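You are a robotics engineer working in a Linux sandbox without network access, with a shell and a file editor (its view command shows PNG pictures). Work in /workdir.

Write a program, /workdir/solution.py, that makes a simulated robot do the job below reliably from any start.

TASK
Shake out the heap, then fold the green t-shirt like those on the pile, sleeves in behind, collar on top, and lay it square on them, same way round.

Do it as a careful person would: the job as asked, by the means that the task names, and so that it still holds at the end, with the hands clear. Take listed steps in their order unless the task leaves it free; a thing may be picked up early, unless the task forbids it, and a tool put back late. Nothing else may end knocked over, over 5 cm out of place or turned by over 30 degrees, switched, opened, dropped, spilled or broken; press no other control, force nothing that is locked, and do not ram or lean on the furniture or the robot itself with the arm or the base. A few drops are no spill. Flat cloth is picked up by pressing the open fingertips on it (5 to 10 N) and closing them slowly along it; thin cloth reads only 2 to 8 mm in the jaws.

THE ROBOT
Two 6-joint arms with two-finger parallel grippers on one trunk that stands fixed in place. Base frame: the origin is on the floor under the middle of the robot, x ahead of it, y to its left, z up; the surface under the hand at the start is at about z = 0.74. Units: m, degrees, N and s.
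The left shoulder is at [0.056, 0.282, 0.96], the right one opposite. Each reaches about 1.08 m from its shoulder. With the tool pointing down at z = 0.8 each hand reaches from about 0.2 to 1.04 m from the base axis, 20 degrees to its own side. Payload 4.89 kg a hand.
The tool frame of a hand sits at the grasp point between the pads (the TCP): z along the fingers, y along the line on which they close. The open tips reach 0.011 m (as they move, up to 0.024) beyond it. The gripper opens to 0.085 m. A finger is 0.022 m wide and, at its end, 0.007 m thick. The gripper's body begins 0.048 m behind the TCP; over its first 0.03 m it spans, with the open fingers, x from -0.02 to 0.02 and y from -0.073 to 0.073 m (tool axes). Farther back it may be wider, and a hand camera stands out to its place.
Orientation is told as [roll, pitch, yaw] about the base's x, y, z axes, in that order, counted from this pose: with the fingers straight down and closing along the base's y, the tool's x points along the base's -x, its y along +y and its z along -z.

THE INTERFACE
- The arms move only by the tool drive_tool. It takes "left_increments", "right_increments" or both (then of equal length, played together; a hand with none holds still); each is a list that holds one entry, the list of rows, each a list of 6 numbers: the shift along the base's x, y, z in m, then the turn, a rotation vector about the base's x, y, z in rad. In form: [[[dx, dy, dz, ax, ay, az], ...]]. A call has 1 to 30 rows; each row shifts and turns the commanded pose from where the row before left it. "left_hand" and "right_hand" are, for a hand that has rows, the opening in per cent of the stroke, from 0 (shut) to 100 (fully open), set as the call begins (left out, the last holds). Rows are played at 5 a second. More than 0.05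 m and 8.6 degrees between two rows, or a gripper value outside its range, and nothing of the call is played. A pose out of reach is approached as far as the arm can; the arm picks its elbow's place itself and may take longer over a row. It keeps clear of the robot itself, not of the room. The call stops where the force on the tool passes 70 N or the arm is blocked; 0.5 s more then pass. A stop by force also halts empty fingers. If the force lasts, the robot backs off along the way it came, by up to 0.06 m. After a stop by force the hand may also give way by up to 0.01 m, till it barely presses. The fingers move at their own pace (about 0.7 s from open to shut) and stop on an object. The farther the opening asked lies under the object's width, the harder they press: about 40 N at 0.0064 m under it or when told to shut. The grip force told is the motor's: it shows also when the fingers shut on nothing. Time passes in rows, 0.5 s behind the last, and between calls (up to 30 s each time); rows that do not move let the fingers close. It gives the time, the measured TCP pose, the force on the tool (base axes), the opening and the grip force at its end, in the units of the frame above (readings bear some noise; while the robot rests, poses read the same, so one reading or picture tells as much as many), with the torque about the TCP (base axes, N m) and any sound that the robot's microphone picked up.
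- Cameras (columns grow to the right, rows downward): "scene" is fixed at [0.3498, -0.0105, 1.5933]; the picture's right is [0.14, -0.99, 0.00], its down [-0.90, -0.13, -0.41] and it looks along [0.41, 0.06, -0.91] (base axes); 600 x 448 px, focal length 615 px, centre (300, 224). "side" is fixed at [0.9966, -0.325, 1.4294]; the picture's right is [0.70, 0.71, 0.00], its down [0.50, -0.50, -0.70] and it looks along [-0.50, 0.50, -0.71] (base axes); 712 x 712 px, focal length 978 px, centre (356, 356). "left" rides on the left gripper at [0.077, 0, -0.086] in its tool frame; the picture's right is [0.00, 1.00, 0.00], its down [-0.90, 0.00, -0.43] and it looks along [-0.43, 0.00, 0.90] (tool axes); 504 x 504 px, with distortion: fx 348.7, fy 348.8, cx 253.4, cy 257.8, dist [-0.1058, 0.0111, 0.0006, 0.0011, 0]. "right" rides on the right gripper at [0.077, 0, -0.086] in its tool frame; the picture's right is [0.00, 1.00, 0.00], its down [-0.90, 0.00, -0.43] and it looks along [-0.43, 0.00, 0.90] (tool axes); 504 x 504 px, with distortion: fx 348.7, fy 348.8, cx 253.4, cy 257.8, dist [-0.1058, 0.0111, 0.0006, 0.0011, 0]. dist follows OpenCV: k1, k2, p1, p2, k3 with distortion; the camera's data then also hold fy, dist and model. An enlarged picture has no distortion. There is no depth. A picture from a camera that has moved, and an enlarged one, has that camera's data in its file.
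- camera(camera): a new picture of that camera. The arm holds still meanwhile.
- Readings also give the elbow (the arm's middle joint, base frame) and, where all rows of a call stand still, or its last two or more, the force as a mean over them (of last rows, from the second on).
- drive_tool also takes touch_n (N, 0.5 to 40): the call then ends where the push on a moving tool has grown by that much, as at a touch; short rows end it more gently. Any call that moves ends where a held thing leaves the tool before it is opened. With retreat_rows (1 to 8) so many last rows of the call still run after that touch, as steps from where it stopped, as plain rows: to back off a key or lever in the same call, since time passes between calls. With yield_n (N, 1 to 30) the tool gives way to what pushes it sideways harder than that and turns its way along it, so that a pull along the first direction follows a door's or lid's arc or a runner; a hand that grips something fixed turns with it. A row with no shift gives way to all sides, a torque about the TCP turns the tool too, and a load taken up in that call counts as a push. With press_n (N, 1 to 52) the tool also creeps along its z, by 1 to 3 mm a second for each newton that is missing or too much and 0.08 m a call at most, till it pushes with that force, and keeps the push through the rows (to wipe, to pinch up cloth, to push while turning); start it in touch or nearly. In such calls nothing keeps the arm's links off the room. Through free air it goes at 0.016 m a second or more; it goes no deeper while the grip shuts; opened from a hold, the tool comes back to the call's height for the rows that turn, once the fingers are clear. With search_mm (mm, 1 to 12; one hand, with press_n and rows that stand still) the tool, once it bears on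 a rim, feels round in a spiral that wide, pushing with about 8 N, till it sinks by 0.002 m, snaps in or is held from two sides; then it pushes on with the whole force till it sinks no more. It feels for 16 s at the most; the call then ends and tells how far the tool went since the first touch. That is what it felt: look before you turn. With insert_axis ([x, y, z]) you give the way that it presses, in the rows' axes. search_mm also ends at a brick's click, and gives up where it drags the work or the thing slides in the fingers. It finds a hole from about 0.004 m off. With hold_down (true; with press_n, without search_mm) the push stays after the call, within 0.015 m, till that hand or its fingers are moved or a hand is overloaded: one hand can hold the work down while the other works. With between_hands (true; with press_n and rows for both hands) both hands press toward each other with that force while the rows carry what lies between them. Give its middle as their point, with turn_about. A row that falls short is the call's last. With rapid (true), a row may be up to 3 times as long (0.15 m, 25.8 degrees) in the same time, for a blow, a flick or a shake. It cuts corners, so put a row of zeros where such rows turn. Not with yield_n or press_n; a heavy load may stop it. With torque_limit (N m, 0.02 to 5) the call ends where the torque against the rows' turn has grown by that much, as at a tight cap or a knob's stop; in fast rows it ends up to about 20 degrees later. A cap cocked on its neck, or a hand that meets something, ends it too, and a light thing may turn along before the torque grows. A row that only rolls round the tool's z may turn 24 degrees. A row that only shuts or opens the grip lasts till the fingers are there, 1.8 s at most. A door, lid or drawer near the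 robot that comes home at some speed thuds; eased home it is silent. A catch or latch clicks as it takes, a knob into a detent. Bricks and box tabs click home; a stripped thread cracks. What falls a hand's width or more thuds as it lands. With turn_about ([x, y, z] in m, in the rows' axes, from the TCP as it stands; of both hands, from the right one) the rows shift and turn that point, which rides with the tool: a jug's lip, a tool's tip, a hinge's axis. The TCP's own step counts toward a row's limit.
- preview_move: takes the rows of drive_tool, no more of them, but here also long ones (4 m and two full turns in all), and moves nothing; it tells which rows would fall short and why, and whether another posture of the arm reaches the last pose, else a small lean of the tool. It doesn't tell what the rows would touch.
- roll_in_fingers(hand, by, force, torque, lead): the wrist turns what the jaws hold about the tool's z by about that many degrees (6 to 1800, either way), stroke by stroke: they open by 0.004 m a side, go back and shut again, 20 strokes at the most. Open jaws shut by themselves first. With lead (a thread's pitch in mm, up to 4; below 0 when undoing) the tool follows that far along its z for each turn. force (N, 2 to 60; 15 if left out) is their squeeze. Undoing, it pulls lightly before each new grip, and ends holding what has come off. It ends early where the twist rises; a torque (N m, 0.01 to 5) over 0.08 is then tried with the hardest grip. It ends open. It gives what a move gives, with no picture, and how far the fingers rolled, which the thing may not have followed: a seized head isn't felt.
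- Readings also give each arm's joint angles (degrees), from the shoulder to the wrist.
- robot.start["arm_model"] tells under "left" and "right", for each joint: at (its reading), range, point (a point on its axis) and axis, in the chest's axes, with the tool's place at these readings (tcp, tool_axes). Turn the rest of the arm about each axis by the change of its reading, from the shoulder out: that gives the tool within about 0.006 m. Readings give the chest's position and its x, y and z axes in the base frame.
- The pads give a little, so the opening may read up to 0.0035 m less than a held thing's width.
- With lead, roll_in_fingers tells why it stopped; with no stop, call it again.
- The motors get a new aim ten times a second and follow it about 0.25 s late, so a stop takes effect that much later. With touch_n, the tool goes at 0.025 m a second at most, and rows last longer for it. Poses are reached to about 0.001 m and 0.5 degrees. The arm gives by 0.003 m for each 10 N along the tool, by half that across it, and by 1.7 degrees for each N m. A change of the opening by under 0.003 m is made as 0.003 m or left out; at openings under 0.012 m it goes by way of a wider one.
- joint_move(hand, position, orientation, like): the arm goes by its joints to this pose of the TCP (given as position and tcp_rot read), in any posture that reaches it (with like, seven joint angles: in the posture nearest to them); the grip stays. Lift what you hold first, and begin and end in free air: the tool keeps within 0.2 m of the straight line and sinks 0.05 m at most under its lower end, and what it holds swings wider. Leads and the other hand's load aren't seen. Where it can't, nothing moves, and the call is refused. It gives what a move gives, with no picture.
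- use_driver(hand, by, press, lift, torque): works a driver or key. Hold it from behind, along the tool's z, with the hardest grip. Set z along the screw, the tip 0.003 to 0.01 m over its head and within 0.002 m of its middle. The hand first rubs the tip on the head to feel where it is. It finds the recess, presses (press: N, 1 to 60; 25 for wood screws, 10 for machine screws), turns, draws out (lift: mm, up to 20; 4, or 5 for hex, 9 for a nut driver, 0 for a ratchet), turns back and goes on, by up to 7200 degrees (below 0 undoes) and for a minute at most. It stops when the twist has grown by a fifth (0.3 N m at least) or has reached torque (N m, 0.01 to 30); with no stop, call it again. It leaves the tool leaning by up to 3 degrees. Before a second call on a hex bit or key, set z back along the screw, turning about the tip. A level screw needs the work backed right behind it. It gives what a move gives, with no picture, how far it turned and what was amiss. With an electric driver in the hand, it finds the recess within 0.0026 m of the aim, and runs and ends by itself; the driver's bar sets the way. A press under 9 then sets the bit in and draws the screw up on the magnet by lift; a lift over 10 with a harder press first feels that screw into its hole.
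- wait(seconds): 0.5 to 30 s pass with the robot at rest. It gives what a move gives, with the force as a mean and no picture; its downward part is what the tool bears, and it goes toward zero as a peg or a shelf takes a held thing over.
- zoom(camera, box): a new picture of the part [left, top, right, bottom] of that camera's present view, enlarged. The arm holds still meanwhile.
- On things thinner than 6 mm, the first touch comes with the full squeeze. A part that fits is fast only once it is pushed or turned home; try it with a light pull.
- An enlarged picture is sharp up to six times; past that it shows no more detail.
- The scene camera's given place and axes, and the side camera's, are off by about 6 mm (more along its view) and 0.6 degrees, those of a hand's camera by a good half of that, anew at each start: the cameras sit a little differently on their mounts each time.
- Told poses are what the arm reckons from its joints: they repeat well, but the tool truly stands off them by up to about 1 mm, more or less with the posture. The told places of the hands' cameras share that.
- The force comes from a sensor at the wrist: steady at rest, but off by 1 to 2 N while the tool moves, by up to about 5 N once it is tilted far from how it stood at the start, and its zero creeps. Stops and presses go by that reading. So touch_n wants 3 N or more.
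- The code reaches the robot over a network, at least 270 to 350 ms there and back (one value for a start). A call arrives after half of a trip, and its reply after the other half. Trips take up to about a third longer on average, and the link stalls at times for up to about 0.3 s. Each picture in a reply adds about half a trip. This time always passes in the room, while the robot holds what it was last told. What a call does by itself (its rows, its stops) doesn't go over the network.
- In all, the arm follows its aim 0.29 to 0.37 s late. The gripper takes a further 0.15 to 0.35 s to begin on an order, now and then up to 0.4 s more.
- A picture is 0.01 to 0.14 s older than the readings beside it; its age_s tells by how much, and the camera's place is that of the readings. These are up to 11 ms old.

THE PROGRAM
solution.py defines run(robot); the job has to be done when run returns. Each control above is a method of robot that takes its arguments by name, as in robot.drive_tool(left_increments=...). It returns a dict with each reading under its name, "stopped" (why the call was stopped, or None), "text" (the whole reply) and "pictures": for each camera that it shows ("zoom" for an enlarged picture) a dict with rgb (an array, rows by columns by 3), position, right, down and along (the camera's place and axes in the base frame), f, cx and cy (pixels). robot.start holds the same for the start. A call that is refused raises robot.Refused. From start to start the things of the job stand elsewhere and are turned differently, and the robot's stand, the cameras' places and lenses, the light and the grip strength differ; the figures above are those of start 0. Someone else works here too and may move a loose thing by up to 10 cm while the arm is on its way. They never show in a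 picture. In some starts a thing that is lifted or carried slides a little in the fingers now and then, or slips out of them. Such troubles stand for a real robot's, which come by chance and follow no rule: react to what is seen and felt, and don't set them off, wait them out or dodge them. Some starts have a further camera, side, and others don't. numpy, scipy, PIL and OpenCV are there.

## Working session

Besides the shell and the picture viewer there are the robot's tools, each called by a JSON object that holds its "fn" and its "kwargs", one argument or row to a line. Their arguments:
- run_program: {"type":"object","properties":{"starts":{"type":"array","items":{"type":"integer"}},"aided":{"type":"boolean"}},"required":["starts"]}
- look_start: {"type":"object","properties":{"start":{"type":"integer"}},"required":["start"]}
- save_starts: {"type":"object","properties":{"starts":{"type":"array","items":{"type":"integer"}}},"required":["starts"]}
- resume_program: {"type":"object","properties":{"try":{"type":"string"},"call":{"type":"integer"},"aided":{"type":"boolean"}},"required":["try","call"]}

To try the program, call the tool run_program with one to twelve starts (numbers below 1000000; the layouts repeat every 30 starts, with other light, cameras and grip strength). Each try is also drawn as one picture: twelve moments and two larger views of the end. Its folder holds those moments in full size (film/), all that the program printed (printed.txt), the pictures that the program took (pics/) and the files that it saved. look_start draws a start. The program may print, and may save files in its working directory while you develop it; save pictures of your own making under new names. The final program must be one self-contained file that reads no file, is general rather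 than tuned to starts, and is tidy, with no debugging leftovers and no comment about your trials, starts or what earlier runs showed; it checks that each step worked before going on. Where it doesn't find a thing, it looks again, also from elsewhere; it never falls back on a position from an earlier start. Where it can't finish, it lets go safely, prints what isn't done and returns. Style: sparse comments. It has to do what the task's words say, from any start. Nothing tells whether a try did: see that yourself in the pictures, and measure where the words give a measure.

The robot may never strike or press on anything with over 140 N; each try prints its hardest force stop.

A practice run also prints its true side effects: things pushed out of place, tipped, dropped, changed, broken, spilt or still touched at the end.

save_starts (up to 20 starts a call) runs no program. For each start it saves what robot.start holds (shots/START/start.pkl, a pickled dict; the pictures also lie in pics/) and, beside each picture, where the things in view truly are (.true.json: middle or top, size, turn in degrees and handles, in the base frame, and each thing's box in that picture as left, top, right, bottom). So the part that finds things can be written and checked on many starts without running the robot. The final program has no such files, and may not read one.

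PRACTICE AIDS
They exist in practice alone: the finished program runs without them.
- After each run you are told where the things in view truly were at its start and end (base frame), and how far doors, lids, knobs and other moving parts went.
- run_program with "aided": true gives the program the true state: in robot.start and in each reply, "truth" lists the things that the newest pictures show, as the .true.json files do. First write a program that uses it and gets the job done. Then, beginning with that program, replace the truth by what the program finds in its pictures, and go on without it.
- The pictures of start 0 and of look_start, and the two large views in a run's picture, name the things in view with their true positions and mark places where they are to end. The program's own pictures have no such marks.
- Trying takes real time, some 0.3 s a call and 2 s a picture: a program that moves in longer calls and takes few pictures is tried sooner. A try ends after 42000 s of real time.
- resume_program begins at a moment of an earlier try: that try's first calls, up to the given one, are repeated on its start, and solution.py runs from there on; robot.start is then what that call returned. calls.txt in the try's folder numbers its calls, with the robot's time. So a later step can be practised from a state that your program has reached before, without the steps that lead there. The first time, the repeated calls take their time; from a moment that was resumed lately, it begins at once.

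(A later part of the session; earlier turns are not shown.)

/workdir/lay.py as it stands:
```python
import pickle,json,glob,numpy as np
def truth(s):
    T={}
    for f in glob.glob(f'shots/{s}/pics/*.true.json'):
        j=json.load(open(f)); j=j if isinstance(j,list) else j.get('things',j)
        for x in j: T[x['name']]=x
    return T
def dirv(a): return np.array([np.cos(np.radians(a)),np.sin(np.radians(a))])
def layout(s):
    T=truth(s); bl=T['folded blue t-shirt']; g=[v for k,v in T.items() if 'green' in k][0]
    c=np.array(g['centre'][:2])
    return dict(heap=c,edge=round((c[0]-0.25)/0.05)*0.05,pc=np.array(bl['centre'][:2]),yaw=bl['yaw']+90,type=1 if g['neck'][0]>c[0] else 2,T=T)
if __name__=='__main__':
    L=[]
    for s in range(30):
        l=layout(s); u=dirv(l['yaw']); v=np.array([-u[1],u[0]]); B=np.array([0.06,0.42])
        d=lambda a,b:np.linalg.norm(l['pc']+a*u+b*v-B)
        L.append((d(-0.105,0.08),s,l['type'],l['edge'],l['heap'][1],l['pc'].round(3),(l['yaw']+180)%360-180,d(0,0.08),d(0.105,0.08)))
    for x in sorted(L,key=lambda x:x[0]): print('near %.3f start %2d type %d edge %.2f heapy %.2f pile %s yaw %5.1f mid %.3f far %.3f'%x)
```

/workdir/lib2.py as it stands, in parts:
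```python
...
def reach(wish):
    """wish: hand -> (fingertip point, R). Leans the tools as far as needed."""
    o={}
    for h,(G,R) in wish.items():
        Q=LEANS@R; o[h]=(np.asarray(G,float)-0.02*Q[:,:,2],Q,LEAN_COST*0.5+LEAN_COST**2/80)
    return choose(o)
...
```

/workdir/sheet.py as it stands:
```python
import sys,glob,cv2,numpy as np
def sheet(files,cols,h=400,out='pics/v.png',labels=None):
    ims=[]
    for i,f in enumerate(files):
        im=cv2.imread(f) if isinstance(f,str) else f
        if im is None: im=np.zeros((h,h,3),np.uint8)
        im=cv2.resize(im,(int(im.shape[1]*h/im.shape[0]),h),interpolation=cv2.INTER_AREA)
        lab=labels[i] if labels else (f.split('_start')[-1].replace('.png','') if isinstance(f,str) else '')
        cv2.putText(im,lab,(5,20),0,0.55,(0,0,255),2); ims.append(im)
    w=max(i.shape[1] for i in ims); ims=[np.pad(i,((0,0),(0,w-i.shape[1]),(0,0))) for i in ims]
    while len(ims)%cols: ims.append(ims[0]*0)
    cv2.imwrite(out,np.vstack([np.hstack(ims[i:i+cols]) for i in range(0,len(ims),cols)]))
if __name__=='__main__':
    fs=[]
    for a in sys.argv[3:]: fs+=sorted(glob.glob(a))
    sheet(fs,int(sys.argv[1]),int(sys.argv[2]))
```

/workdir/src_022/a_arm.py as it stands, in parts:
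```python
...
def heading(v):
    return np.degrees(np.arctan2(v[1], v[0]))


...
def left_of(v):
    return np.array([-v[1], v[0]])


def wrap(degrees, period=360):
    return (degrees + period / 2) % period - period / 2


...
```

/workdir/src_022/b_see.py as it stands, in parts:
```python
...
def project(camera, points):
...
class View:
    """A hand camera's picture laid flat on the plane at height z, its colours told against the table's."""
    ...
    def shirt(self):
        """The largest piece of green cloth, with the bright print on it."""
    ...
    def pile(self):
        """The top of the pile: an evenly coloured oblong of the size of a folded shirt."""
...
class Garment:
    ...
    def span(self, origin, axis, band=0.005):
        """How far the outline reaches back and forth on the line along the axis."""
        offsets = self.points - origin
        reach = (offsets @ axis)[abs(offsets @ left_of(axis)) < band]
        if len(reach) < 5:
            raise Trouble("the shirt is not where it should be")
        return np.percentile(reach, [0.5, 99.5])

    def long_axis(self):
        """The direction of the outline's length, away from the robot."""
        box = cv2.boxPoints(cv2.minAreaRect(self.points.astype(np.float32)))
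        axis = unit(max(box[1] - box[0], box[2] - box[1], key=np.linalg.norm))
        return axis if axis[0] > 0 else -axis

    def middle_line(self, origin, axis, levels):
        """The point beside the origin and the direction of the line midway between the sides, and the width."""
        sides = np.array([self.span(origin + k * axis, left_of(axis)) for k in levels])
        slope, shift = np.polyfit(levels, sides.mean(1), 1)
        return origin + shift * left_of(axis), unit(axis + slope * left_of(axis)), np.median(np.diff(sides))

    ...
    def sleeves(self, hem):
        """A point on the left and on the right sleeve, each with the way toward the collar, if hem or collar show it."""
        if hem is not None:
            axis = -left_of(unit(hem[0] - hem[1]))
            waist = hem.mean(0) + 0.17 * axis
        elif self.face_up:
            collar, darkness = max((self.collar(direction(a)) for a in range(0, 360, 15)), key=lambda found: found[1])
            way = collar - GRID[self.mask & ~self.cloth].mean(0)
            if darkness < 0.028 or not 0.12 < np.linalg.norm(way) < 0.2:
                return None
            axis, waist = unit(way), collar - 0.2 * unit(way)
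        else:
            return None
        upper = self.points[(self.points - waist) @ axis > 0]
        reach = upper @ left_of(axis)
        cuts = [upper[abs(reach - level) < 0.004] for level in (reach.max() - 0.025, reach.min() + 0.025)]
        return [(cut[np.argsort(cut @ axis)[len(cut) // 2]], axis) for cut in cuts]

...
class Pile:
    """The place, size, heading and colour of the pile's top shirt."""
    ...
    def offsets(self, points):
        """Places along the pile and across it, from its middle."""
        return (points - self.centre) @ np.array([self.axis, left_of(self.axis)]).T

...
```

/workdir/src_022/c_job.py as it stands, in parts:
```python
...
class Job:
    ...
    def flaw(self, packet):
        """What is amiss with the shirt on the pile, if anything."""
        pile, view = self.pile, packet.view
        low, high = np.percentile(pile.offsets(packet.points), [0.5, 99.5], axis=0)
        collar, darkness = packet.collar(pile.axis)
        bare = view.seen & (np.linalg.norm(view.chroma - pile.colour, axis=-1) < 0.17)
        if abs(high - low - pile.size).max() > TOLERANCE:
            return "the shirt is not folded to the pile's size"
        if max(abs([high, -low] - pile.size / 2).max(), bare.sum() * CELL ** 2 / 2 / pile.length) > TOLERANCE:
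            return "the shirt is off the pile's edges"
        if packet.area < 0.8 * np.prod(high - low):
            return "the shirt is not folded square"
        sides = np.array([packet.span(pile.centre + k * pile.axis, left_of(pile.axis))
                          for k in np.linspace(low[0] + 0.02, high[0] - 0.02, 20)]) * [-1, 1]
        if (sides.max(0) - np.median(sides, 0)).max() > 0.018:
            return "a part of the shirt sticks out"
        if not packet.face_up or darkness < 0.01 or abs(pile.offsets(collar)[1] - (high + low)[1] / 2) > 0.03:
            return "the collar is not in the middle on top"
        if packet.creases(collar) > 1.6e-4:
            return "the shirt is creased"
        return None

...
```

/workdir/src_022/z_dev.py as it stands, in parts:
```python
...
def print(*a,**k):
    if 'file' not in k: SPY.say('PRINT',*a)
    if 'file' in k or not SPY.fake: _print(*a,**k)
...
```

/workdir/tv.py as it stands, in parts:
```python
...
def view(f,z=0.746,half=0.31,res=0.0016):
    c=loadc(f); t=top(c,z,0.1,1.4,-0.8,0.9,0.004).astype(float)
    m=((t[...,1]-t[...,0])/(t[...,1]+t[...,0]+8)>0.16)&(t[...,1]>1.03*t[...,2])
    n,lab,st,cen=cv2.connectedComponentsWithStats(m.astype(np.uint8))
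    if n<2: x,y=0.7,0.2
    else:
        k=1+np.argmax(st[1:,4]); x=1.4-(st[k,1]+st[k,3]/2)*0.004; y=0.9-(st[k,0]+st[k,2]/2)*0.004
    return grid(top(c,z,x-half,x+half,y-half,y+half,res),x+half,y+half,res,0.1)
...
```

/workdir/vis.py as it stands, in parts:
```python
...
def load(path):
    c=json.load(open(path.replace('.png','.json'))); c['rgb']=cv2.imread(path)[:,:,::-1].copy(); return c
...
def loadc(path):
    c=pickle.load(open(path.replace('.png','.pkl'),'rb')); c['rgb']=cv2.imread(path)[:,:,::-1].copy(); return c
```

View /workdir/pics/v.png

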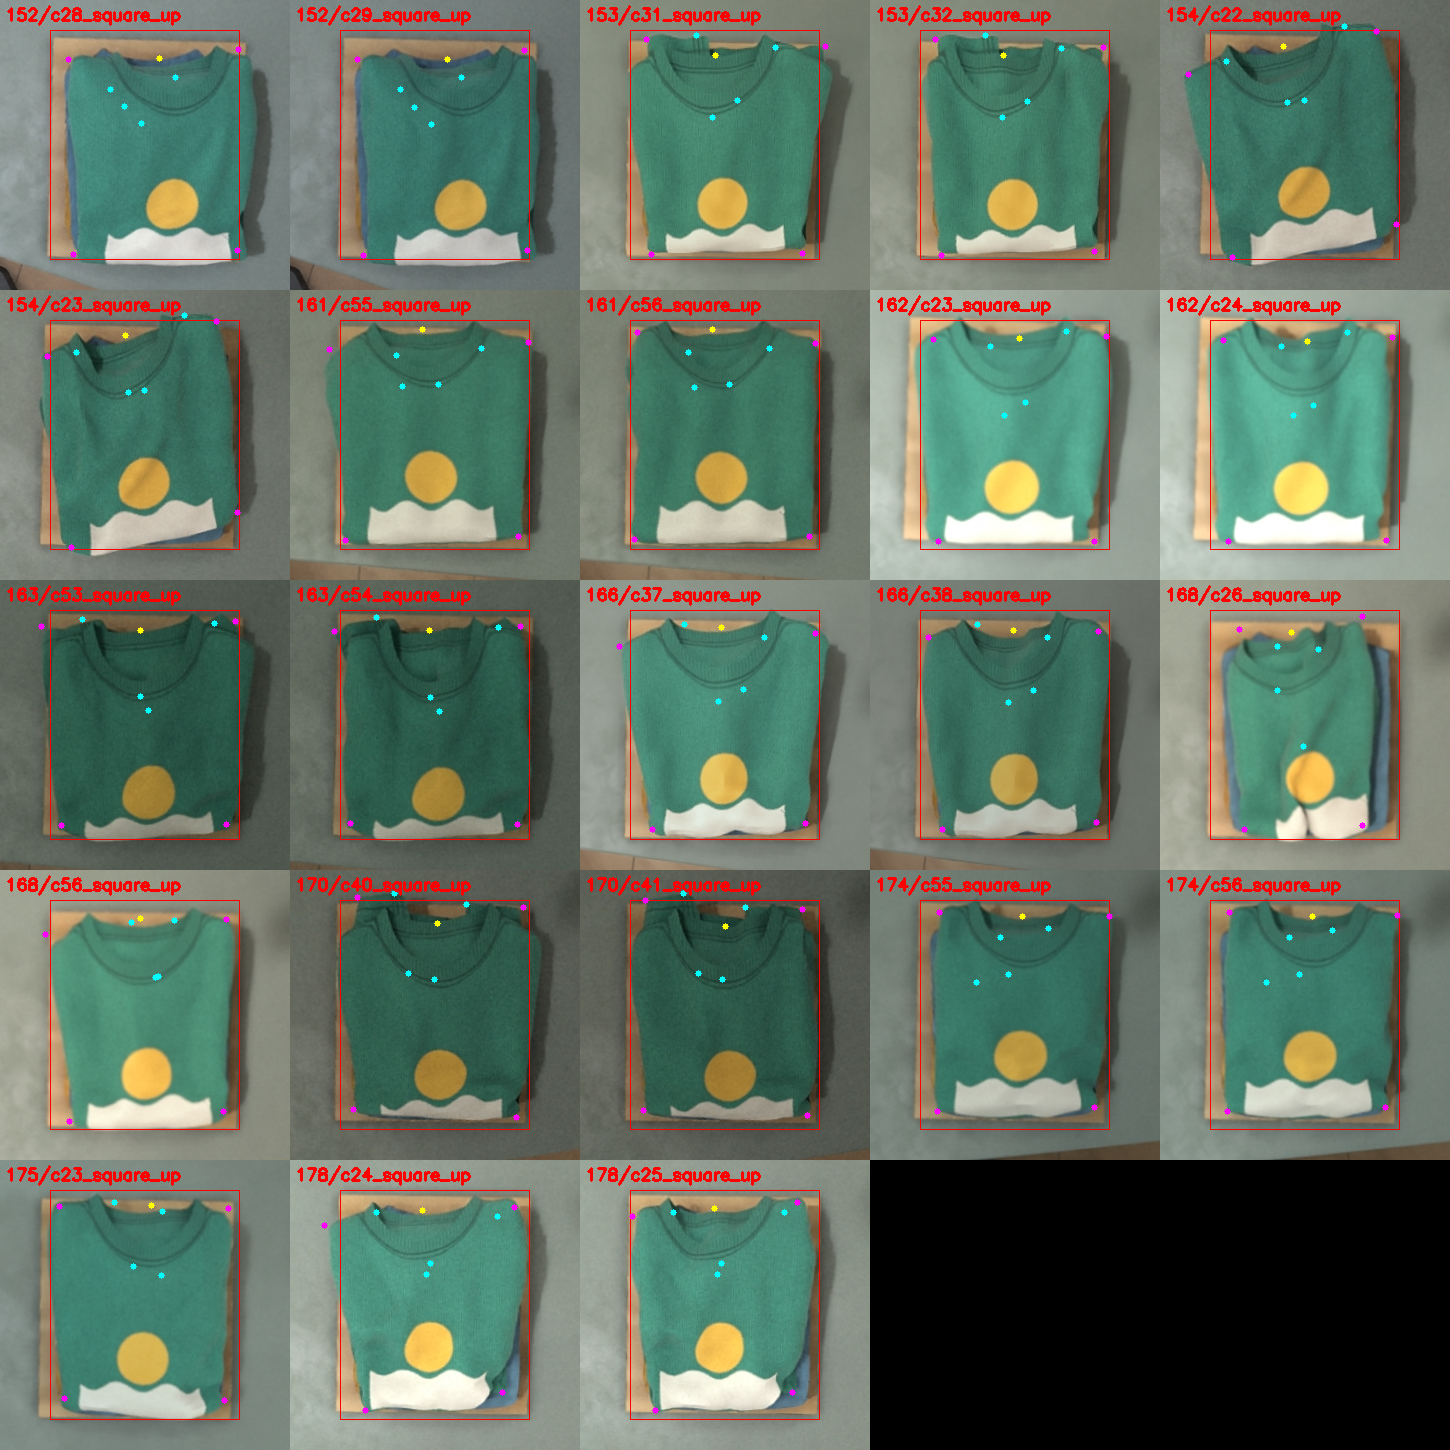

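```bash
cd /workdir && cat t16.py; cat measf.py; ls runs/022_start154 | head -60
```

```text
"""crease measure on recorded end pictures"""
import glob,numpy as np,cv2,sys,pickle
from vis import loadc
from sheet import sheet
exec(open('src/a_arm.py').read()+open('src/b_see.py').read()+open('src/c_job.py').read())
out=[]
for d in sorted(sum([glob.glob('runs/%s_*'%g) for g in sys.argv[1:]],[])):
    fs=sorted(glob.glob(d+'/c*square_up_right.png')+glob.glob(d+'/c*_top*_right.png'))
    if not fs or not glob.glob(d+'/pile.pkl'): continue
    f=fs[-1]; j=Job.__new__(Job); pile=j.pile=Pile.__new__(Pile); vars(pile).update(pickle.load(open(d+'/pile.pkl','rb'))); pile.size=np.array([pile.length,pile.width]); vars(pile).setdefault('colour',np.array([9,9]))
    g=View(loadc(f),pile.z+0.028).shirt()
    if g is None: continue
    collar,dark=g.collar(pile.axis); L=g.view.light
    inner=ndi.binary_erosion(g.cloth,iterations=5)
    w=ndi.gaussian_filter(1.0*inner,4); around=ndi.gaussian_filter(L*inner,4)/(w+1e-6)
    rest=inner&(np.linalg.norm(GRID-collar,axis=-1)>COLLAR_RADIUS+0.008)
    dev=(L-around)[rest]
    try: fl=j.flaw(g)
    except Trouble as e: fl=str(e)
    row=(d[5:],dark,dev.std(),(dev<-0.15).sum()*4,(dev<-0.2).sum()*4,fl)
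    P=pile.centre+np.arange(.14,-.14,-.001)[:,None,None]*pile.axis+np.arange(.12,-.12,-.001)[None,:,None]*left_of(pile.axis)
    c=g.view.camera; u,v=project(c,np.concatenate([P,np.full(P.shape[:2]+(1,),g.view.z)],-1))
    im=cv2.remap(c['rgb'],u.astype('f4'),v.astype('f4'),1)[:,:,::-1].copy()
    out.append((row,im))
out.sort(key=lambda o:-o[0][3])
for r,_ in out: print('%s dark %.3f std %.3f a1 %d a2 %d %s'%r)
sheet([o[1] for o in out[:24]],6,280,labels=['%s %d'%(o[0][0].replace('start',''),o[0][3]) for o in out[:24]])
"""measf.py RUN [start:x,y,turn ...]: last picture of unaided tries in the true pile's frame"""
import sys,glob,cv2,numpy as np
from vis import *
from sheet import sheet
import lay
from meas import frame,green
moved={int(a.split(':')[0]):eval(a.split(':')[1]) for a in sys.argv[2:]}
ims,labels=[],[]
for d in sorted(glob.glob(f'runs/{sys.argv[1]}_start*'),key=lambda d:int(d.split('start')[1])):
    no=int(d.split('start')[1]); f=sorted(glob.glob(d+'/pics/*_right.png'),key=lambda f:int(f.rsplit('/',1)[1].split('_')[0]))[-1]
    L=lay.layout(no%30); pc,yaw=L['pc'],L['yaw']
    if no in moved: pc,yaw=np.array(moved[no][:2]),moved[no][2]+90
    im,A,B,u,v=frame(load(f),pc,yaw,0.808); m=green(im); a,b=A[m],B[m]
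    rows=np.arange(-0.07,0.085,0.005); sides=np.array([(B[m&(abs(A-k)<.003)].max(),-B[m&(abs(A-k)<.003)].min()) for k in rows])
    print('%3d far %+.0f near %+.0f left %+.0f right %+.0f | L %.0f W %.0f | bulge %s'%(no,1e3*(a.max()-.1145),1e3*(-a.min()-.1145),1e3*(b.max()-.0945),1e3*(-b.min()-.0945),1e3*np.ptp(a),1e3*np.ptp(b),(1e3*(sides.max(0)-np.median(sides,0))).round()))
    im=im[:,:,::-1].copy(); px=lambda a,b:(int((0.17-b)*1000),int((0.17-a)*1000))
    cv2.rectangle(im,px(.1145,.0945),px(-.1145,-.0945),(0,0,255),1); ims.append(im[20:-20,20:-20].copy()); labels.append(str(no))
sheet(ims,4,380,labels=labels)
c01_survey_right.pkl
c01_survey_right.png
c02_survey_right.pkl
c02_survey_right.png
c03_survey_right.pkl
c03_survey_right.png
c04_heap_left.pkl
c04_heap_left.png
c05_pinch_left.pkl
c05_pinch_left.png
c06_pinch_right.pkl
c06_pinch_right.png
c07_lay_left.pkl
c07_lay_left.png
c08_pinch_left.pkl
c08_pinch_left.png
c09_pinch_right.pkl
c09_pinch_right.png
c10_flat_left.pkl
c10_flat_left.png
c11_pinch_left.pkl
c11_pinch_left.png
c12_pinch_right.pkl
c12_pinch_right.png
c13_half_left.pkl
c13_half_left.png
c14_pinch_left.pkl
c14_pinch_left.png
c15_pinch_right.pkl
c15_pinch_right.png
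c16_strip_left.pkl
c16_strip_left.png
c17_locate_pile_right.pkl
c17_locate_pile_right.png
c18_locate_pile_right.pkl
c18_locate_pile_right.png
c19_locate_pile_right.pkl
c19_locate_pile_right.png
c20_pinch_left.pkl
c20_pinch_left.png
c21_pinch_right.pkl
c21_pinch_right.png
c22_square_up_right.pkl
c22_square_up_right.png
c23_square_up_right.pkl
c23_square_up_right.png
c24_low_right.pkl
c24_low_right.png
calls.txt
film
film.png
log.txt
pics
pile.pkl
printed.txt
solution.py
```

```bash
cd /workdir && cat > t24.py <<'E'
"""skew and corner fill of recorded end states"""
import glob,numpy as np,cv2,sys,pickle
from vis import loadc
from sheet import sheet
exec(open('src/a_arm.py').read()+open('src/b_see.py').read()+open('src/c_job.py').read())
out=[]
for d in sorted(sum([glob.glob('runs/%s_*'%g) for g in sys.argv[1:]],[])):
    fs=sorted(glob.glob(d+'/c*square_up_right.png'))
    if not fs or not glob.glob(d+'/pile.pkl'): continue
    f=fs[-1]; j=Job.__new__(Job); pile=j.pile=Pile.__new__(Pile); vars(pile).update(pickle.load(open(d+'/pile.pkl','rb'))); pile.size=np.array([pile.length,pile.width]); vars(pile).setdefault('colour',np.array([9,9]))
    g=View(loadc(f),pile.z+0.028).shirt()
    if g is None: continue
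    try:
        _,ax,w=g.middle_line(g.centre,pile.axis,np.linspace(-0.07,0.07,8)); s1=wrap(heading(ax)-heading(pile.axis))
        ks=np.linspace(-0.06,0.06,8); ends=np.array([g.span(g.centre+k*left_of(pile.axis),pile.axis) for k in ks])
        s2=-np.degrees(np.arctan(np.polyfit(ks,ends[:,0],1)[0]))
        s3=wrap(heading(g.long_axis())-heading(pile.axis),90)
        P=g.points-g.centre; e=np.linalg.eigh(P.T@P)[1][:,1]; s4=wrap(heading(e)-heading(pile.axis),180)
        fl=j.flaw(g)
    except Trouble as e: continue
    low,high=np.percentile(pile.offsets(g.points),[0.5,99.5],axis=0)
    row=(d[5:],s1,s2,s3,s4,g.area/np.prod(high-low),fl)
    P=pile.centre+np.arange(.14,-.14,-.001)[:,None,None]*pile.axis+np.arange(.12,-.12,-.001)[None,:,None]*left_of(pile.axis)
    c=g.view.camera; u,v=project(c,np.concatenate([P,np.full(P.shape[:2]+(1,),g.view.z)],-1))
    out.append((row,cv2.remap(c['rgb'],u.astype('f4'),v.astype('f4'),1)[:,:,::-1].copy()))
out.sort(key=lambda o:-abs(o[0][1]+o[0][2]))
for r,_ in out: print('%-13s sides %+5.1f fold %+5.1f box %+5.1f pca %+5.1f fill %.2f %s'%r)
sheet([o[1] for o in out[:12]],6,250,labels=['%s %.0f'%(o[0][0].replace('start',''),(o[0][1]+o[0][2])/2) for o in out[:12]])
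E
python3 t24.py '01[3-9]' '02?'
```

```text
022_start154  sides  +4.5 fold +10.2 box  +8.7 pca  -8.7 fill 0.91 None
021_start94   sides  +0.2 fold +14.5 box +14.3 pca -24.3 fill 0.87 the shirt is creased
016_start77   sides  +3.7 fold  +5.9 box  +6.2 pca  -5.3 fill 0.93 the shirt is creased
015_start31   sides  -0.6 fold  -7.3 box  -4.3 pca +12.5 fill 0.94 None
015_start38   sides  +4.6 fold  +3.1 box  +2.6 pca +10.7 fill 0.93 None
021_start115  sides  -1.3 fold  -5.9 box  -5.2 pca  +9.8 fill 0.96 None
015_start35   sides  +2.2 fold  +4.7 box  +3.8 pca  -9.6 fill 0.93 None
016_start60   sides  +1.7 fold  +2.6 box  -1.4 pca  -0.1 fill 0.96 None
021_start111  sides  -1.3 fold  -3.0 box  -2.8 pca  +3.5 fill 0.94 None
021_start93   sides  +0.7 fold  +3.1 box  +2.9 pca  -3.2 fill 0.97 None
022_start175  sides  -0.7 fold  -2.9 box  -5.3 pca  +4.4 fill 0.96 None
016_start62   sides  +1.0 fold  +2.5 box  +3.7 pca  -2.3 fill 0.98 None
016_start66   sides  -1.0 fold  -2.5 box  -1.8 pca  -4.4 fill 0.98 None
021_start103  sides  +1.7 fold  -4.8 box  -3.6 pca +20.1 fill 0.94 the shirt is creased
016_start71   sides  -3.1 fold  +0.1 box  -2.4 pca  -8.8 fill 0.98 None
015_start52   sides  -1.0 fold  -1.9 box  -2.0 pca  +1.6 fill 0.96 None
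021_start110  sides  -1.5 fold  -1.3 box  +2.4 pca  -6.5 fill 0.95 None
015_start33   sides  -1.8 fold  -1.0 box  -1.5 pca  -5.3 fill 0.96 None
022_start178  sides  -1.5 fold  +4.0 box  +4.2 pca -10.8 fill 0.95 None
015_start50   sides  +1.2 fold  +1.2 box  +0.7 pca  +1.8 fill 0.98 None
021_start118  sides  +1.8 fold  +0.5 box  +2.4 pca  -1.1 fill 0.98 None
016_start76   sides  -1.0 fold  -1.1 box  -1.3 pca  -4.0 fill 0.98 None
022_start162  sides  +1.0 fold  +1.1 box  -0.5 pca  -2.2 fill 0.98 None
016_start69   sides  -0.9 fold  +2.6 box  +1.1 pca  -4.3 fill 0.97 None
016_start67   sides  +0.4 fold  +1.3 box  +0.8 pca  -3.4 fill 0.96 None
021_start106  sides  +1.6 fold  +0.1 box  +2.1 pca  +4.3 fill 0.97 None
015_start42   sides  -0.0 fold  +1.7 box  +2.1 pca  -4.4 fill 0.93 None
022_start168  sides  +1.1 fold  +0.3 box  +0.3 pca  -2.6 fill 0.95 None
022_start174  sides  -2.2 fold  +0.8 box  -3.0 pca  -5.7 fill 0.99 None
021_start114  sides  +0.6 fold  -1.8 box  -2.1 pca  +3.5 fill 0.98 None
016_start81   sides  -0.4 fold  +1.4 box  +1.3 pca  -6.0 fill 0.96 None
015_start40   sides  -1.1 fold  +0.1 box  +1.3 pca  -4.1 fill 0.99 None
022_start152  sides  +0.2 fold  +0.7 box  +2.0 pca  -1.5 fill 0.99 None
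021_start119  sides  -0.6 fold  -0.1 box  -0.5 pca  -6.5 fill 0.97 None
015_start49   sides  +1.0 fold  -1.7 box  +1.2 pca  -0.8 fill 0.96 None
015_start44   sides  -0.1 fold  -0.5 box  -1.9 pca  -1.0 fill 0.96 None
022_start163  sides  -0.2 fold  +0.7 box  +1.0 pca  +2.1 fill 1.00 None
022_start161  sides  +0.1 fold  +0.4 box  -0.4 pca  -1.2 fill 0.99 None
015_start54   sides  +2.4 fold  -2.8 box  -2.4 pca  +9.2 fill 0.95 None
021_start108  sides  +0.3 fold  +0.1 box  +0.8 pca  -6.2 fill 0.95 None
022_start170  sides  +1.9 fold  -2.2 box  -1.0 pca  +9.0 fill 0.95 None
022_start153  sides  -1.2 fold  +0.9 box  -2.3 pca  +0.7 fill 0.95 None
015_start53   sides  -1.3 fold  +1.1 box  +0.7 pca  -2.8 fill 0.98 None
016_start64   sides  -0.5 fold  +0.4 box  +1.0 pca  -2.5 fill 0.99 None
022_start166  sides  -1.2 fold  +1.1 box  +0.9 pca  -6.6 fill 0.96 None
```

View /workdir/pics/v.png

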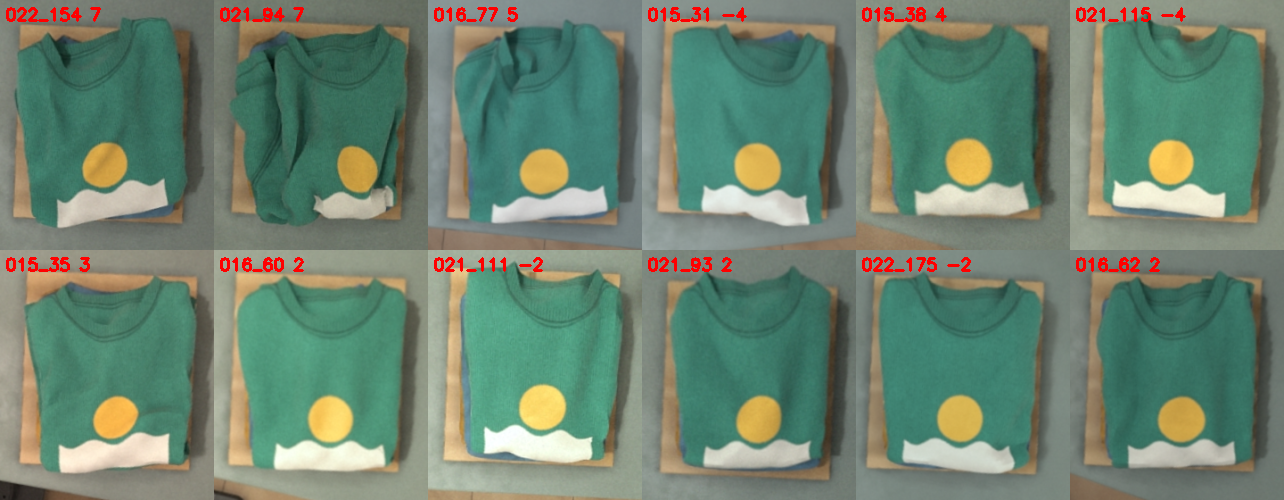

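```bash
cd /workdir && python3 - <<'E'
p='src/c_job.py'; s=open(p).read()
old='''            return "the shirt is not folded square"
'''
new=old+'''        if abs(wrap(heading(packet.long_axis()) - heading(pile.axis), 90)) > 7.5:
            return "the shirt lies askew on the pile"
'''
assert s.count(old)==1; s=s.replace(old,new); open(p,'w').write(s)
p='src/b_see.py'; s=open(p).read()
old='''        cuts = [upper[abs(reach - level) < 0.004] for level in (reach.max() - 0.025, reach.min() + 0.025)]
'''
new='''        cuts = [upper[off < off.min() + 0.004] for off in abs(reach - [[reach.max() - 0.025], [reach.min() + 0.025]])]
'''
assert s.count(old)==1; s=s.replace(old,new); open(p,'w').write(s)
E
python3 t24.py '01[3-9]' '02?' | grep -v None; python3 t21.py 016 021 022 | tail -15; ./build.sh a_arm b_see c_job v_none && OMP_NUM_THREADS=1 timeout 400 python3 dry4.py | cut -c1-200 | grep -c "undone: None"; cp solution_020.py solution.py
```

```text
022_start154  sides  +4.5 fold +10.2 box  +8.7 pca  -8.7 fill 0.91 the shirt lies askew on the pile
021_start94   sides  +0.2 fold +14.5 box +14.3 pca -24.3 fill 0.87 the shirt lies askew on the pile
016_start77   sides  +3.7 fold  +5.9 box  +6.2 pca  -5.3 fill 0.93 the shirt is creased
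021_start103  sides  +1.7 fold  -4.8 box  -3.6 pca +20.1 fill 0.94 the shirt is creased
DIFF runs/016_start78/c27_lay_left.png 263
DIFF runs/021_start101/c63_lay_left.png 100
DIFF runs/021_start101/c72_lay_left.png 117
DIFF runs/021_start106/c15_lay_left.png 76
DIFF runs/021_start106/c24_lay_left.png 74
DIFF runs/021_start106/c27_lay_left.png 85
DIFF runs/021_start108/c08_lay_left.png 55
[[3.200e-02 1.340e+00 0.000e+00 2.010e-01]
 [3.200e-02 1.352e+00 0.000e+00 2.520e-01]
 [3.300e-02 1.413e+00 1.000e-03 9.990e-01]
 [3.600e-02 1.452e+00 7.000e-03 1.000e+00]
 [3.900e-02 1.501e+00 2.000e-02 1.000e+00]
 [3.900e-02 1.550e+00 2.600e-02 1.000e+00]
 [3.900e-02 1.585e+00 3.300e-02 1.000e+00]] [0.0033783  0.03478761 0.262587  ]
30
```

```bash
cd /workdir && for s in 161 163 166 168 174 178; do echo == $s; head -1 runs/022_start$s/log.txt; awk '{print $2}' runs/022_start$s/log.txt | grep -E '^(shake_out.let_go|spread.let_go|fold_side.let_go|stack.let_go|fetch.draw_aside.let_go|put_down.*let_go)' | sed 's/.let_go//' | tr '\n' ' '; echo; done; grep -n "slipped" -B3 runs/022_start166/log.txt | cut -c1-190
```

```text
== 161
11 {'FAULTS': {('spread', 2): (['left'], 0.5)}}
shake_out put_down shake_out shake_out shake_out shake_out shake_out spread shake_out spread shake_out spread fold_side fold_side stack 
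== 163
13 {'FAULTS': {('stack', 1): (['left', 'right'], 0.8)}}
shake_out spread fold_side fold_side put_down fetch.draw_aside shake_out shake_out shake_out shake_out spread fold_side fold_side stack 
== 166
16 {'FAULTS': {('shake_out', 3): (['left'], 0.5)}}
put_down shake_out put_down.draw_aside shake_out shake_out spread fold_side fold_side stack 
== 168
18 {'FAULTS': {('fold_side', 2): (['right'], 0.35)}}
shake_out spread fold_side put_down fold_side stack fetch.draw_aside shake_out shake_out shake_out spread fold_side fold_side stack 
== 174
24 {'FAULTS': {('stack', 1): (['right'], 0.9)}}
shake_out spread fold_side fold_side put_down.draw_aside shake_out shake_out shake_out shake_out shake_out spread fold_side fold_side stack 
== 178
26 None
shake_out spread fold_side fold_side stack 
33-23 shake_out n=4 t=46.7 r=953 | [1.038, 0.153, 0.921, 28, -19, -128] F[-0.9, 1.5, 0.4] op40.0 | [0.587, 0.233, 0.92, -2, 15, -100] F[0.7, -1.3, -0.6] op2.6 
34-24 shake_out n=4 t=49.2 r=1023 | [1.038, 0.153, 0.921, 28, -19, -128] F[-0.9, 1.1, 0.8] op0.0 | [0.587, 0.233, 0.92, -2, 15, -100] F[0.6, -1.3, -0.4] op2.6 
35-25 shake_out n=5 t=51.4 r=1088 | [1.067, 0.32, 0.765, 27, -16, -128] F[-0.8, 0.8, 0.7] op0.0 | [0.616, 0.399, 0.765, -3, 29, -100] F[1.2, -1.5, -0.9] op2.6 
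36:PRINT Trying again: the cloth slipped out of the fingers
--
65-48 shake_out.carry n=11 t=110.1 r=2300 | [0.688, 0.47, 1.117, 4, 0, 73] F[0.2, -0.1, 0.5] op3.8 | [0.607, 0.019, 1.115, 0, 0, 82] F[0.2, -0.1, -0.5] op4.8 
66-49 shake_out.stretch n=6 t=112.4 r=2367 | [0.693, 0.492, 1.116, 3, 0, 73] F[0.1, 0.9, 0.7] op2.9 | [0.604, -0.003, 1.115, 0, 0, 81] F[0.1, -0.3, -0.6] op4.8 STOP stopped in row 4 (right h
67-50 shake_out.carry n=13 t=116.9 r=2517 | [0.648, 0.47, 1.091, 0, 0, 83] F[0.2, 0.7, 0.1] op0.0 | [0.648, 0.018, 1.09, 0, 0, 92] F[-0.5, -0.2, -0.7] op4.8 
68:PRINT Trying again: the cloth slipped out of the fingers
```

```bash
cd /workdir && cat src/a_arm.py src/b_see.py src/c_job.py > solution.py && cp solution.py solution_023.py && rm -rf src_023 && cp -r src src_023 && python3 -m py_compile solution.py && (python3 -m pyflakes solution.py 2>&1 | head); wc -l solution.py; grep -nE "truth|open\(|pickle|imwrite|#" solution.py; python3 - <<'E'
import ast,re
s=open('/workdir/solution.py').read(); t=ast.parse(s)
names=[n.name for n in ast.walk(t) if isinstance(n,(ast.FunctionDef,ast.ClassDef))]+[x.id for n in t.body if isinstance(n,ast.Assign) for x in n.targets if isinstance(x,ast.Name)]
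print('unused:',[n for n in names if len(re.findall(r'\b%s\b'%n,s))<2])
E
```

```text
python3.13: No module named pyflakes
1014 solution.py
42:# ---- Arm model and path planning ----
43:# A pose is (x, y, z, lean x, lean y, yaw): the fingertips' place, the angles by which
44:# the fingers point toward +x and +y, and the turn about them.
296:# ---- Seeing ----
366:        # Near saturation the print stands out less from the cloth around it.
513:# ---- Handling ----
525:# The folded sides spring out a little while the shirt hangs, so they are folded in that much farther.
778:            # What hung lowest is a true corner; it is taken with the newer of the last two.
829:        # The swing throws the collar out beyond the hands' reach.
980:        # A shirt that was just laid face up may have its collar end lying over the print.
unused: []
```

{"fn": "run_program", "kwargs": {
  "starts": [182,183,186,189,191,193,195,198,201,203,204,209]
}}

```text
start 182: the program ran to its end; ended at 212 s after 96 calls; force stops 0; side effects: none; picture: runs/023_start182/film.png
truly, at the start (base frame, m): green t-shirt middle [0.703, -0.021, 0.772], its own corners (two of the hem, then the upper outer ends) [[0.624, -0.025, 0.741], [0.696, -0.016, 0.741], [0.752, -0.119, 0.741], [0.648, 0.056, 0.741]], the middle of its top edge [0.787, -0.043, 0.745], 21% lying open; folded blue t-shirt middle [0.618, -0.388, 0.779], turned -72.0 degrees; folded yellow t-shirt middle [0.627, -0.378, 0.758], turned -75.0 degrees; linen board middle [0.621, -0.382, 0.744], turned -73.0 degrees
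truly, at the end (base frame, m): green t-shirt middle [0.611, -0.396, 0.807], its own corners (two of the hem, then the upper outer ends) [[0.705, -0.332, 0.795], [0.695, -0.403, 0.804], [0.668, -0.461, 0.805], [0.647, -0.378, 0.798]], the middle of its top edge [0.701, -0.347, 0.792], 24% lying open; folded blue t-shirt middle [0.618, -0.388, 0.779], turned -72.0 degrees; folded yellow t-shirt middle [0.627, -0.378, 0.758], turned -75.0 degrees; linen board middle [0.621, -0.382, 0.744], turned -73.0 degrees
Done: the shirt lies folded on the pile.

start 183: the program ran to its end; ended at 206 s after 96 calls; force stops 0; side effects: none; picture: runs/023_start183/film.png
truly, at the start (base frame, m): green t-shirt middle [0.853, 0.179, 0.772], its own corners (two of the hem, then the upper outer ends) [[0.774, 0.175, 0.741], [0.846, 0.184, 0.741], [0.902, 0.081, 0.741], [0.798, 0.256, 0.741]], the middle of its top edge [0.937, 0.157, 0.745], 21% lying open; folded blue t-shirt middle [0.815, -0.235, 0.779], turned -89.0 degrees; folded yellow t-shirt middle [0.825, -0.231, 0.758], turned -91.0 degrees; linen board middle [0.82, -0.23, 0.744], turned -90.0 degrees
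truly, at the end (base frame, m): green t-shirt middle [0.811, -0.236, 0.806], its own corners (two of the hem, then the upper outer ends) [[0.924, -0.165, 0.805], [0.899, -0.256, 0.811], [0.86, -0.295, 0.803], [0.847, -0.245, 0.808]], the middle of its top edge [0.91, -0.237, 0.802], 24% lying open; folded blue t-shirt middle [0.815, -0.235, 0.779], turned -89.0 degrees; folded yellow t-shirt middle [0.825, -0.231, 0.758], turned -91.0 degrees; linen board middle [0.82, -0.23, 0.744], turned -90.0 degrees
Done: the shirt lies folded on the pile.

start 186: the program ran to its end; ended at 160 s after 76 calls; force stops 0; side effects: none; picture: runs/023_start186/film.png
truly, at the start (base frame, m): green t-shirt middle [0.447, 0.011, 0.772], its own corners (two of the hem, then the upper outer ends) [[0.526, 0.015, 0.741], [0.454, 0.006, 0.741], [0.398, 0.109, 0.741], [0.502, -0.066, 0.741]], the middle of its top edge [0.363, 0.033, 0.745], 20% lying open; folded blue t-shirt middle [0.379, -0.38, 0.779], turned -100.0 degrees; folded yellow t-shirt middle [0.389, -0.382, 0.758], turned -103.0 degrees; linen board middle [0.385, -0.376, 0.744], turned -102.0 degrees
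truly, at the end (base frame, m): green t-shirt middle [0.372, -0.378, 0.808], its own corners (two of the hem, then the upper outer ends) [[0.473, -0.364, 0.794], [0.448, -0.426, 0.808], [0.401, -0.419, 0.803], [0.394, -0.383, 0.802]], the middle of its top edge [0.483, -0.391, 0.791], 24% lying open; folded blue t-shirt middle [0.379, -0.38, 0.779], turned -100.0 degrees; folded yellow t-shirt middle [0.389, -0.382, 0.758], turned -103.0 degrees; linen board middle [0.385, -0.376, 0.744], turned -102.0 degrees
Done: the shirt lies folded on the pile.

start 189: the program ran to its end; ended at 172 s after 79 calls; force stops 0; side effects: none; picture: runs/023_start189/film.png
truly, at the start (base frame, m): green t-shirt middle [0.697, 0.061, 0.772], its own corners (two of the hem, then the upper outer ends) [[0.776, 0.065, 0.741], [0.704, 0.056, 0.741], [0.648, 0.159, 0.741], [0.752, -0.016, 0.741]], the middle of its top edge [0.613, 0.083, 0.745], 20% lying open; folded blue t-shirt middle [0.615, -0.289, 0.779], turned -76.0 degrees; folded yellow t-shirt middle [0.625, -0.277, 0.758], turned -78.0 degrees; linen board middle [0.619, -0.284, 0.744], turned -77.0 degrees
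truly, at the end (base frame, m): green t-shirt middle [0.614, -0.283, 0.805], its own corners (two of the hem, then the upper outer ends) [[0.704, -0.211, 0.797], [0.743, -0.315, 0.799], [0.665, -0.29, 0.809], [0.658, -0.268, 0.805]], the middle of its top edge [0.708, -0.262, 0.791], 26% lying open; folded blue t-shirt middle [0.615, -0.289, 0.779], turned -76.0 degrees; folded yellow t-shirt middle [0.625, -0.277, 0.758], turned -78.0 degrees; linen board middle [0.619, -0.284, 0.744], turned -77.0 degrees
Done: the shirt lies folded on the pile.

start 191: the program ran to its end; ended at 206 s after 95 calls; force stops 0; side effects: none; picture: runs/023_start191/film.png
truly, at the start (base frame, m): green t-shirt middle [0.847, 0.161, 0.772], its own corners (two of the hem, then the upper outer ends) [[0.926, 0.165, 0.741], [0.854, 0.156, 0.741], [0.798, 0.259, 0.741], [0.902, 0.084, 0.741]], the middle of its top edge [0.763, 0.183, 0.745], 20% lying open; folded blue t-shirt middle [0.75, -0.141, 0.779], turned -85.0 degrees; folded yellow t-shirt middle [0.762, -0.133, 0.758], turned -88.0 degrees; linen board middle [0.755, -0.136, 0.744], turned -86.0 degrees
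truly, at the end (base frame, m): green t-shirt middle [0.746, -0.14, 0.805], its own corners (two of the hem, then the upper outer ends) [[0.824, -0.039, 0.794], [0.848, -0.16, 0.805], [0.773, -0.129, 0.803], [0.784, -0.106, 0.801]], the middle of its top edge [0.856, -0.157, 0.795], 27% lying open; folded blue t-shirt middle [0.75, -0.141, 0.779], turned -85.0 degrees; folded yellow t-shirt middle [0.762, -0.133, 0.758], turned -88.0 degrees; linen board middle [0.755, -0.136, 0.744], turned -86.0 degrees
Trying again: stopped in row 15 (right hand): the held thing left the tool; the commanded pose is now the measured one
Done: the shirt lies folded on the pile.

start 193: the program ran to its end; ended at 173 s after 79 calls; force stops 0; side effects: none; picture: runs/023_start193/film.png
truly, at the start (base frame, m): green t-shirt middle [0.747, 0.011, 0.772], its own corners (two of the hem, then the upper outer ends) [[0.826, 0.016, 0.741], [0.754, 0.007, 0.741], [0.698, 0.109, 0.741], [0.802, -0.066, 0.741]], the middle of its top edge [0.663, 0.033, 0.745], 20% lying open; folded blue t-shirt middle [0.666, -0.383, 0.779], turned -84.0 degrees; folded yellow t-shirt middle [0.678, -0.375, 0.758], turned -87.0 degrees; linen board middle [0.67, -0.378, 0.744], turned -86.0 degrees
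truly, at the end (base frame, m): green t-shirt middle [0.652, -0.379, 0.804], its own corners (two of the hem, then the upper outer ends) [[0.767, -0.346, 0.804], [0.775, -0.419, 0.805], [0.681, -0.399, 0.809], [0.679, -0.393, 0.797]], the middle of its top edge [0.745, -0.355, 0.81], 25% lying open; folded blue t-shirt middle [0.666, -0.383, 0.779], turned -84.0 degrees; folded yellow t-shirt middle [0.678, -0.375, 0.758], turned -87.0 degrees; linen board middle [0.67, -0.378, 0.744], turned -86.0 degrees
Done: the shirt lies folded on the pile.

start 195: the program ran to its end; ended at 164 s after 77 calls; force stops 0; side effects: none; picture: runs/023_start195/film.png
truly, at the start (base frame, m): green t-shirt middle [0.697, 0.061, 0.772], its own corners (two of the hem, then the upper outer ends) [[0.776, 0.065, 0.741], [0.704, 0.056, 0.741], [0.648, 0.159, 0.741], [0.752, -0.016, 0.741]], the middle of its top edge [0.613, 0.083, 0.745], 20% lying open; folded blue t-shirt middle [0.665, -0.332, 0.779], turned -94.0 degrees; folded yellow t-shirt middle [0.675, -0.333, 0.758], turned -96.0 degrees; linen board middle [0.671, -0.328, 0.744], turned -95.0 degrees
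truly, at the end (base frame, m): green t-shirt middle [0.662, -0.329, 0.805], its own corners (two of the hem, then the upper outer ends) [[0.772, -0.29, 0.794], [0.764, -0.384, 0.8], [0.695, -0.355, 0.808], [0.716, -0.326, 0.797]], the middle of its top edge [0.765, -0.335, 0.794], 24% lying open; folded blue t-shirt middle [0.665, -0.332, 0.779], turned -94.0 degrees; folded yellow t-shirt middle [0.675, -0.333, 0.758], turned -96.0 degrees; linen board middle [0.671, -0.328, 0.744], turned -95.0 degrees
Done: the shirt lies folded on the pile.

start 198: the program ran to its end; ended at 165 s after 79 calls; force stops 0; side effects: none; picture: runs/023_start198/film.png
truly, at the start (base frame, m): green t-shirt middle [0.797, 0.111, 0.772], its own corners (two of the hem, then the upper outer ends) [[0.876, 0.116, 0.741], [0.804, 0.107, 0.741], [0.748, 0.209, 0.741], [0.852, 0.034, 0.741]], the middle of its top edge [0.713, 0.133, 0.745], 20% lying open; folded blue t-shirt middle [0.716, -0.243, 0.779], turned -91.0 degrees; folded yellow t-shirt middle [0.726, -0.242, 0.758], turned -94.0 degrees; linen board middle [0.722, -0.239, 0.744], turned -93.0 degrees
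truly, at the end (base frame, m): green t-shirt middle [0.707, -0.243, 0.807], its own corners (two of the hem, then the upper outer ends) [[0.802, -0.209, 0.794], [0.802, -0.277, 0.797], [0.741, -0.261, 0.813], [0.743, -0.224, 0.804]], the middle of its top edge [0.803, -0.24, 0.791], 25% lying open; folded blue t-shirt middle [0.716, -0.243, 0.779], turned -91.0 degrees; folded yellow t-shirt middle [0.726, -0.242, 0.758], turned -94.0 degrees; linen board middle [0.722, -0.239, 0.744], turned -93.0 degrees
Done: the shirt lies folded on the pile.

start 201: the program ran to its end; ended at 197 s after 89 calls; force stops 0; side effects: none; picture: runs/023_start201/film.png
truly, at the start (base frame, m): green t-shirt middle [0.803, 0.129, 0.772], its own corners (two of the hem, then the upper outer ends) [[0.724, 0.125, 0.741], [0.796, 0.134, 0.741], [0.852, 0.031, 0.741], [0.748, 0.206, 0.741]], the middle of its top edge [0.887, 0.107, 0.745], 21% lying open; folded blue t-shirt middle [0.712, -0.171, 0.779], turned -88.0 degrees; folded yellow t-shirt middle [0.722, -0.166, 0.758], turned -91.0 degrees; linen board middle [0.717, -0.166, 0.744], turned -89.0 degrees
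truly, at the end (base frame, m): green t-shirt middle [0.709, -0.175, 0.807], its own corners (two of the hem, then the upper outer ends) [[0.803, -0.123, 0.797], [0.806, -0.194, 0.808], [0.756, -0.211, 0.811], [0.752, -0.144, 0.808]], the middle of its top edge [0.813, -0.174, 0.795], 26% lying open; folded blue t-shirt middle [0.712, -0.171, 0.779], turned -88.0 degrees; folded yellow t-shirt middle [0.722, -0.166, 0.758], turned -91.0 degrees; linen board middle [0.717, -0.166, 0.744], turned -89.0 degrees
Done: the shirt lies folded on the pile.

start 203: the program ran to its end; ended at 168 s after 76 calls; force stops 0; side effects: none; picture: runs/023_start203/film.png
truly, at the start (base frame, m): green t-shirt middle [0.747, 0.011, 0.772], its own corners (two of the hem, then the upper outer ends) [[0.826, 0.015, 0.741], [0.754, 0.006, 0.741], [0.698, 0.109, 0.741], [0.802, -0.066, 0.741]], the middle of its top edge [0.663, 0.033, 0.745], 20% lying open; folded blue t-shirt middle [0.715, -0.385, 0.779], turned -89.0 degrees; folded yellow t-shirt middle [0.725, -0.381, 0.758], turned -91.0 degrees; linen board middle [0.72, -0.38, 0.744], turned -90.0 degrees
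truly, at the end (base frame, m): green t-shirt middle [0.708, -0.389, 0.806], its own corners (two of the hem, then the upper outer ends) [[0.798, -0.361, 0.803], [0.807, -0.426, 0.798], [0.749, -0.402, 0.798], [0.74, -0.37, 0.802]], the middle of its top edge [0.813, -0.384, 0.791], 26% lying open; folded blue t-shirt middle [0.715, -0.385, 0.779], turned -89.0 degrees; folded yellow t-shirt middle [0.725, -0.381, 0.758], turned -91.0 degrees; linen board middle [0.72, -0.38, 0.744], turned -90.0 degrees
Done: the shirt lies folded on the pile.

start 204: the program ran to its end; ended at 170 s after 78 calls; force stops 0; side effects: none; picture: runs/023_start204/film.png
truly, at the start (base frame, m): green t-shirt middle [0.447, 0.011, 0.772], its own corners (two of the hem, then the upper outer ends) [[0.526, 0.015, 0.741], [0.454, 0.006, 0.741], [0.398, 0.109, 0.741], [0.502, -0.066, 0.741]], the middle of its top edge [0.363, 0.033, 0.745], 20% lying open; folded blue t-shirt middle [0.362, -0.327, 0.779], turned -96.0 degrees; folded yellow t-shirt middle [0.372, -0.33, 0.758], turned -99.0 degrees; linen board middle [0.368, -0.323, 0.744], turned -97.0 degrees
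truly, at the end (base frame, m): green t-shirt middle [0.358, -0.327, 0.807], its own corners (two of the hem, then the upper outer ends) [[0.469, -0.31, 0.797], [0.46, -0.384, 0.793], [0.391, -0.354, 0.805], [0.388, -0.324, 0.798]], the middle of its top edge [0.466, -0.324, 0.803], 25% lying open; folded blue t-shirt middle [0.362, -0.327, 0.779], turned -96.0 degrees; folded yellow t-shirt middle [0.372, -0.33, 0.758], turned -99.0 degrees; linen board middle [0.368, -0.323, 0.744], turned -97.0 degrees
Done: the shirt lies folded on the pile.

start 209: the program ran to its end; ended at 173 s after 79 calls; force stops 0; side effects: none; picture: runs/023_start209/film.png
truly, at the start (base frame, m): green t-shirt middle [0.697, 0.061, 0.772], its own corners (two of the hem, then the upper outer ends) [[0.776, 0.065, 0.741], [0.704, 0.056, 0.741], [0.648, 0.159, 0.741], [0.752, -0.016, 0.741]], the middle of its top edge [0.613, 0.083, 0.745], 20% lying open; folded blue t-shirt middle [0.665, -0.335, 0.779], turned -89.0 degrees; folded yellow t-shirt middle [0.675, -0.331, 0.758], turned -91.0 degrees; linen board middle [0.67, -0.33, 0.744], turned -90.0 degrees
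truly, at the end (base frame, m): green t-shirt middle [0.659, -0.33, 0.804], its own corners (two of the hem, then the upper outer ends) [[0.768, -0.274, 0.8], [0.772, -0.387, 0.809], [0.703, -0.347, 0.8], [0.699, -0.321, 0.794]], the middle of its top edge [0.752, -0.319, 0.796], 26% lying open; folded blue t-shirt middle [0.665, -0.335, 0.779], turned -89.0 degrees; folded yellow t-shirt middle [0.675, -0.331, 0.758], turned -91.0 degrees; linen board middle [0.67, -0.33, 0.744], turned -90.0 degrees
Done: the shirt lies folded on the pile.
```

```bash
cd /workdir && cmp solution.py solution_023.py && cmp solution.py runs/023_start182/solution.py && echo "solution.py is the version run" && python3 measf.py 023
```

```text
solution.py is the version run
182 far -15 near -3 left -7 right -3 | L 211 W 179 | bulge [ 7. 11.]
183 far -6 near -8 left +3 right -8 | L 215 W 184 | bulge [15.  5.]
186 far +1 near -17 left +1 right -16 | L 213 W 174 | bulge [6. 2.]
189 far +0 near -8 left +8 right -11 | L 221 W 186 | bulge [6. 2.]
191 far -3 near -6 left +13 right -7 | L 220 W 195 | bulge [9. 1.]
193 far -17 near +6 left +1 right -17 | L 218 W 173 | bulge [1. 3.]
195 far -3 near -5 left +6 right -14 | L 221 W 181 | bulge [9. 3.]
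198 far -15 near -2 left -6 right -5 | L 212 W 178 | bulge [6. 4.]
201 far -4 near -7 left -7 right -3 | L 218 W 179 | bulge [1. 2.]
203 far -1 near -6 left -5 right -0 | L 222 W 184 | bulge [4. 1.]
204 far -6 near -14 left -5 right -2 | L 209 W 182 | bulge [7. 6.]
209 far -10 near -0 left +6 right -2 | L 219 W 193 | bulge [8. 6.]
```

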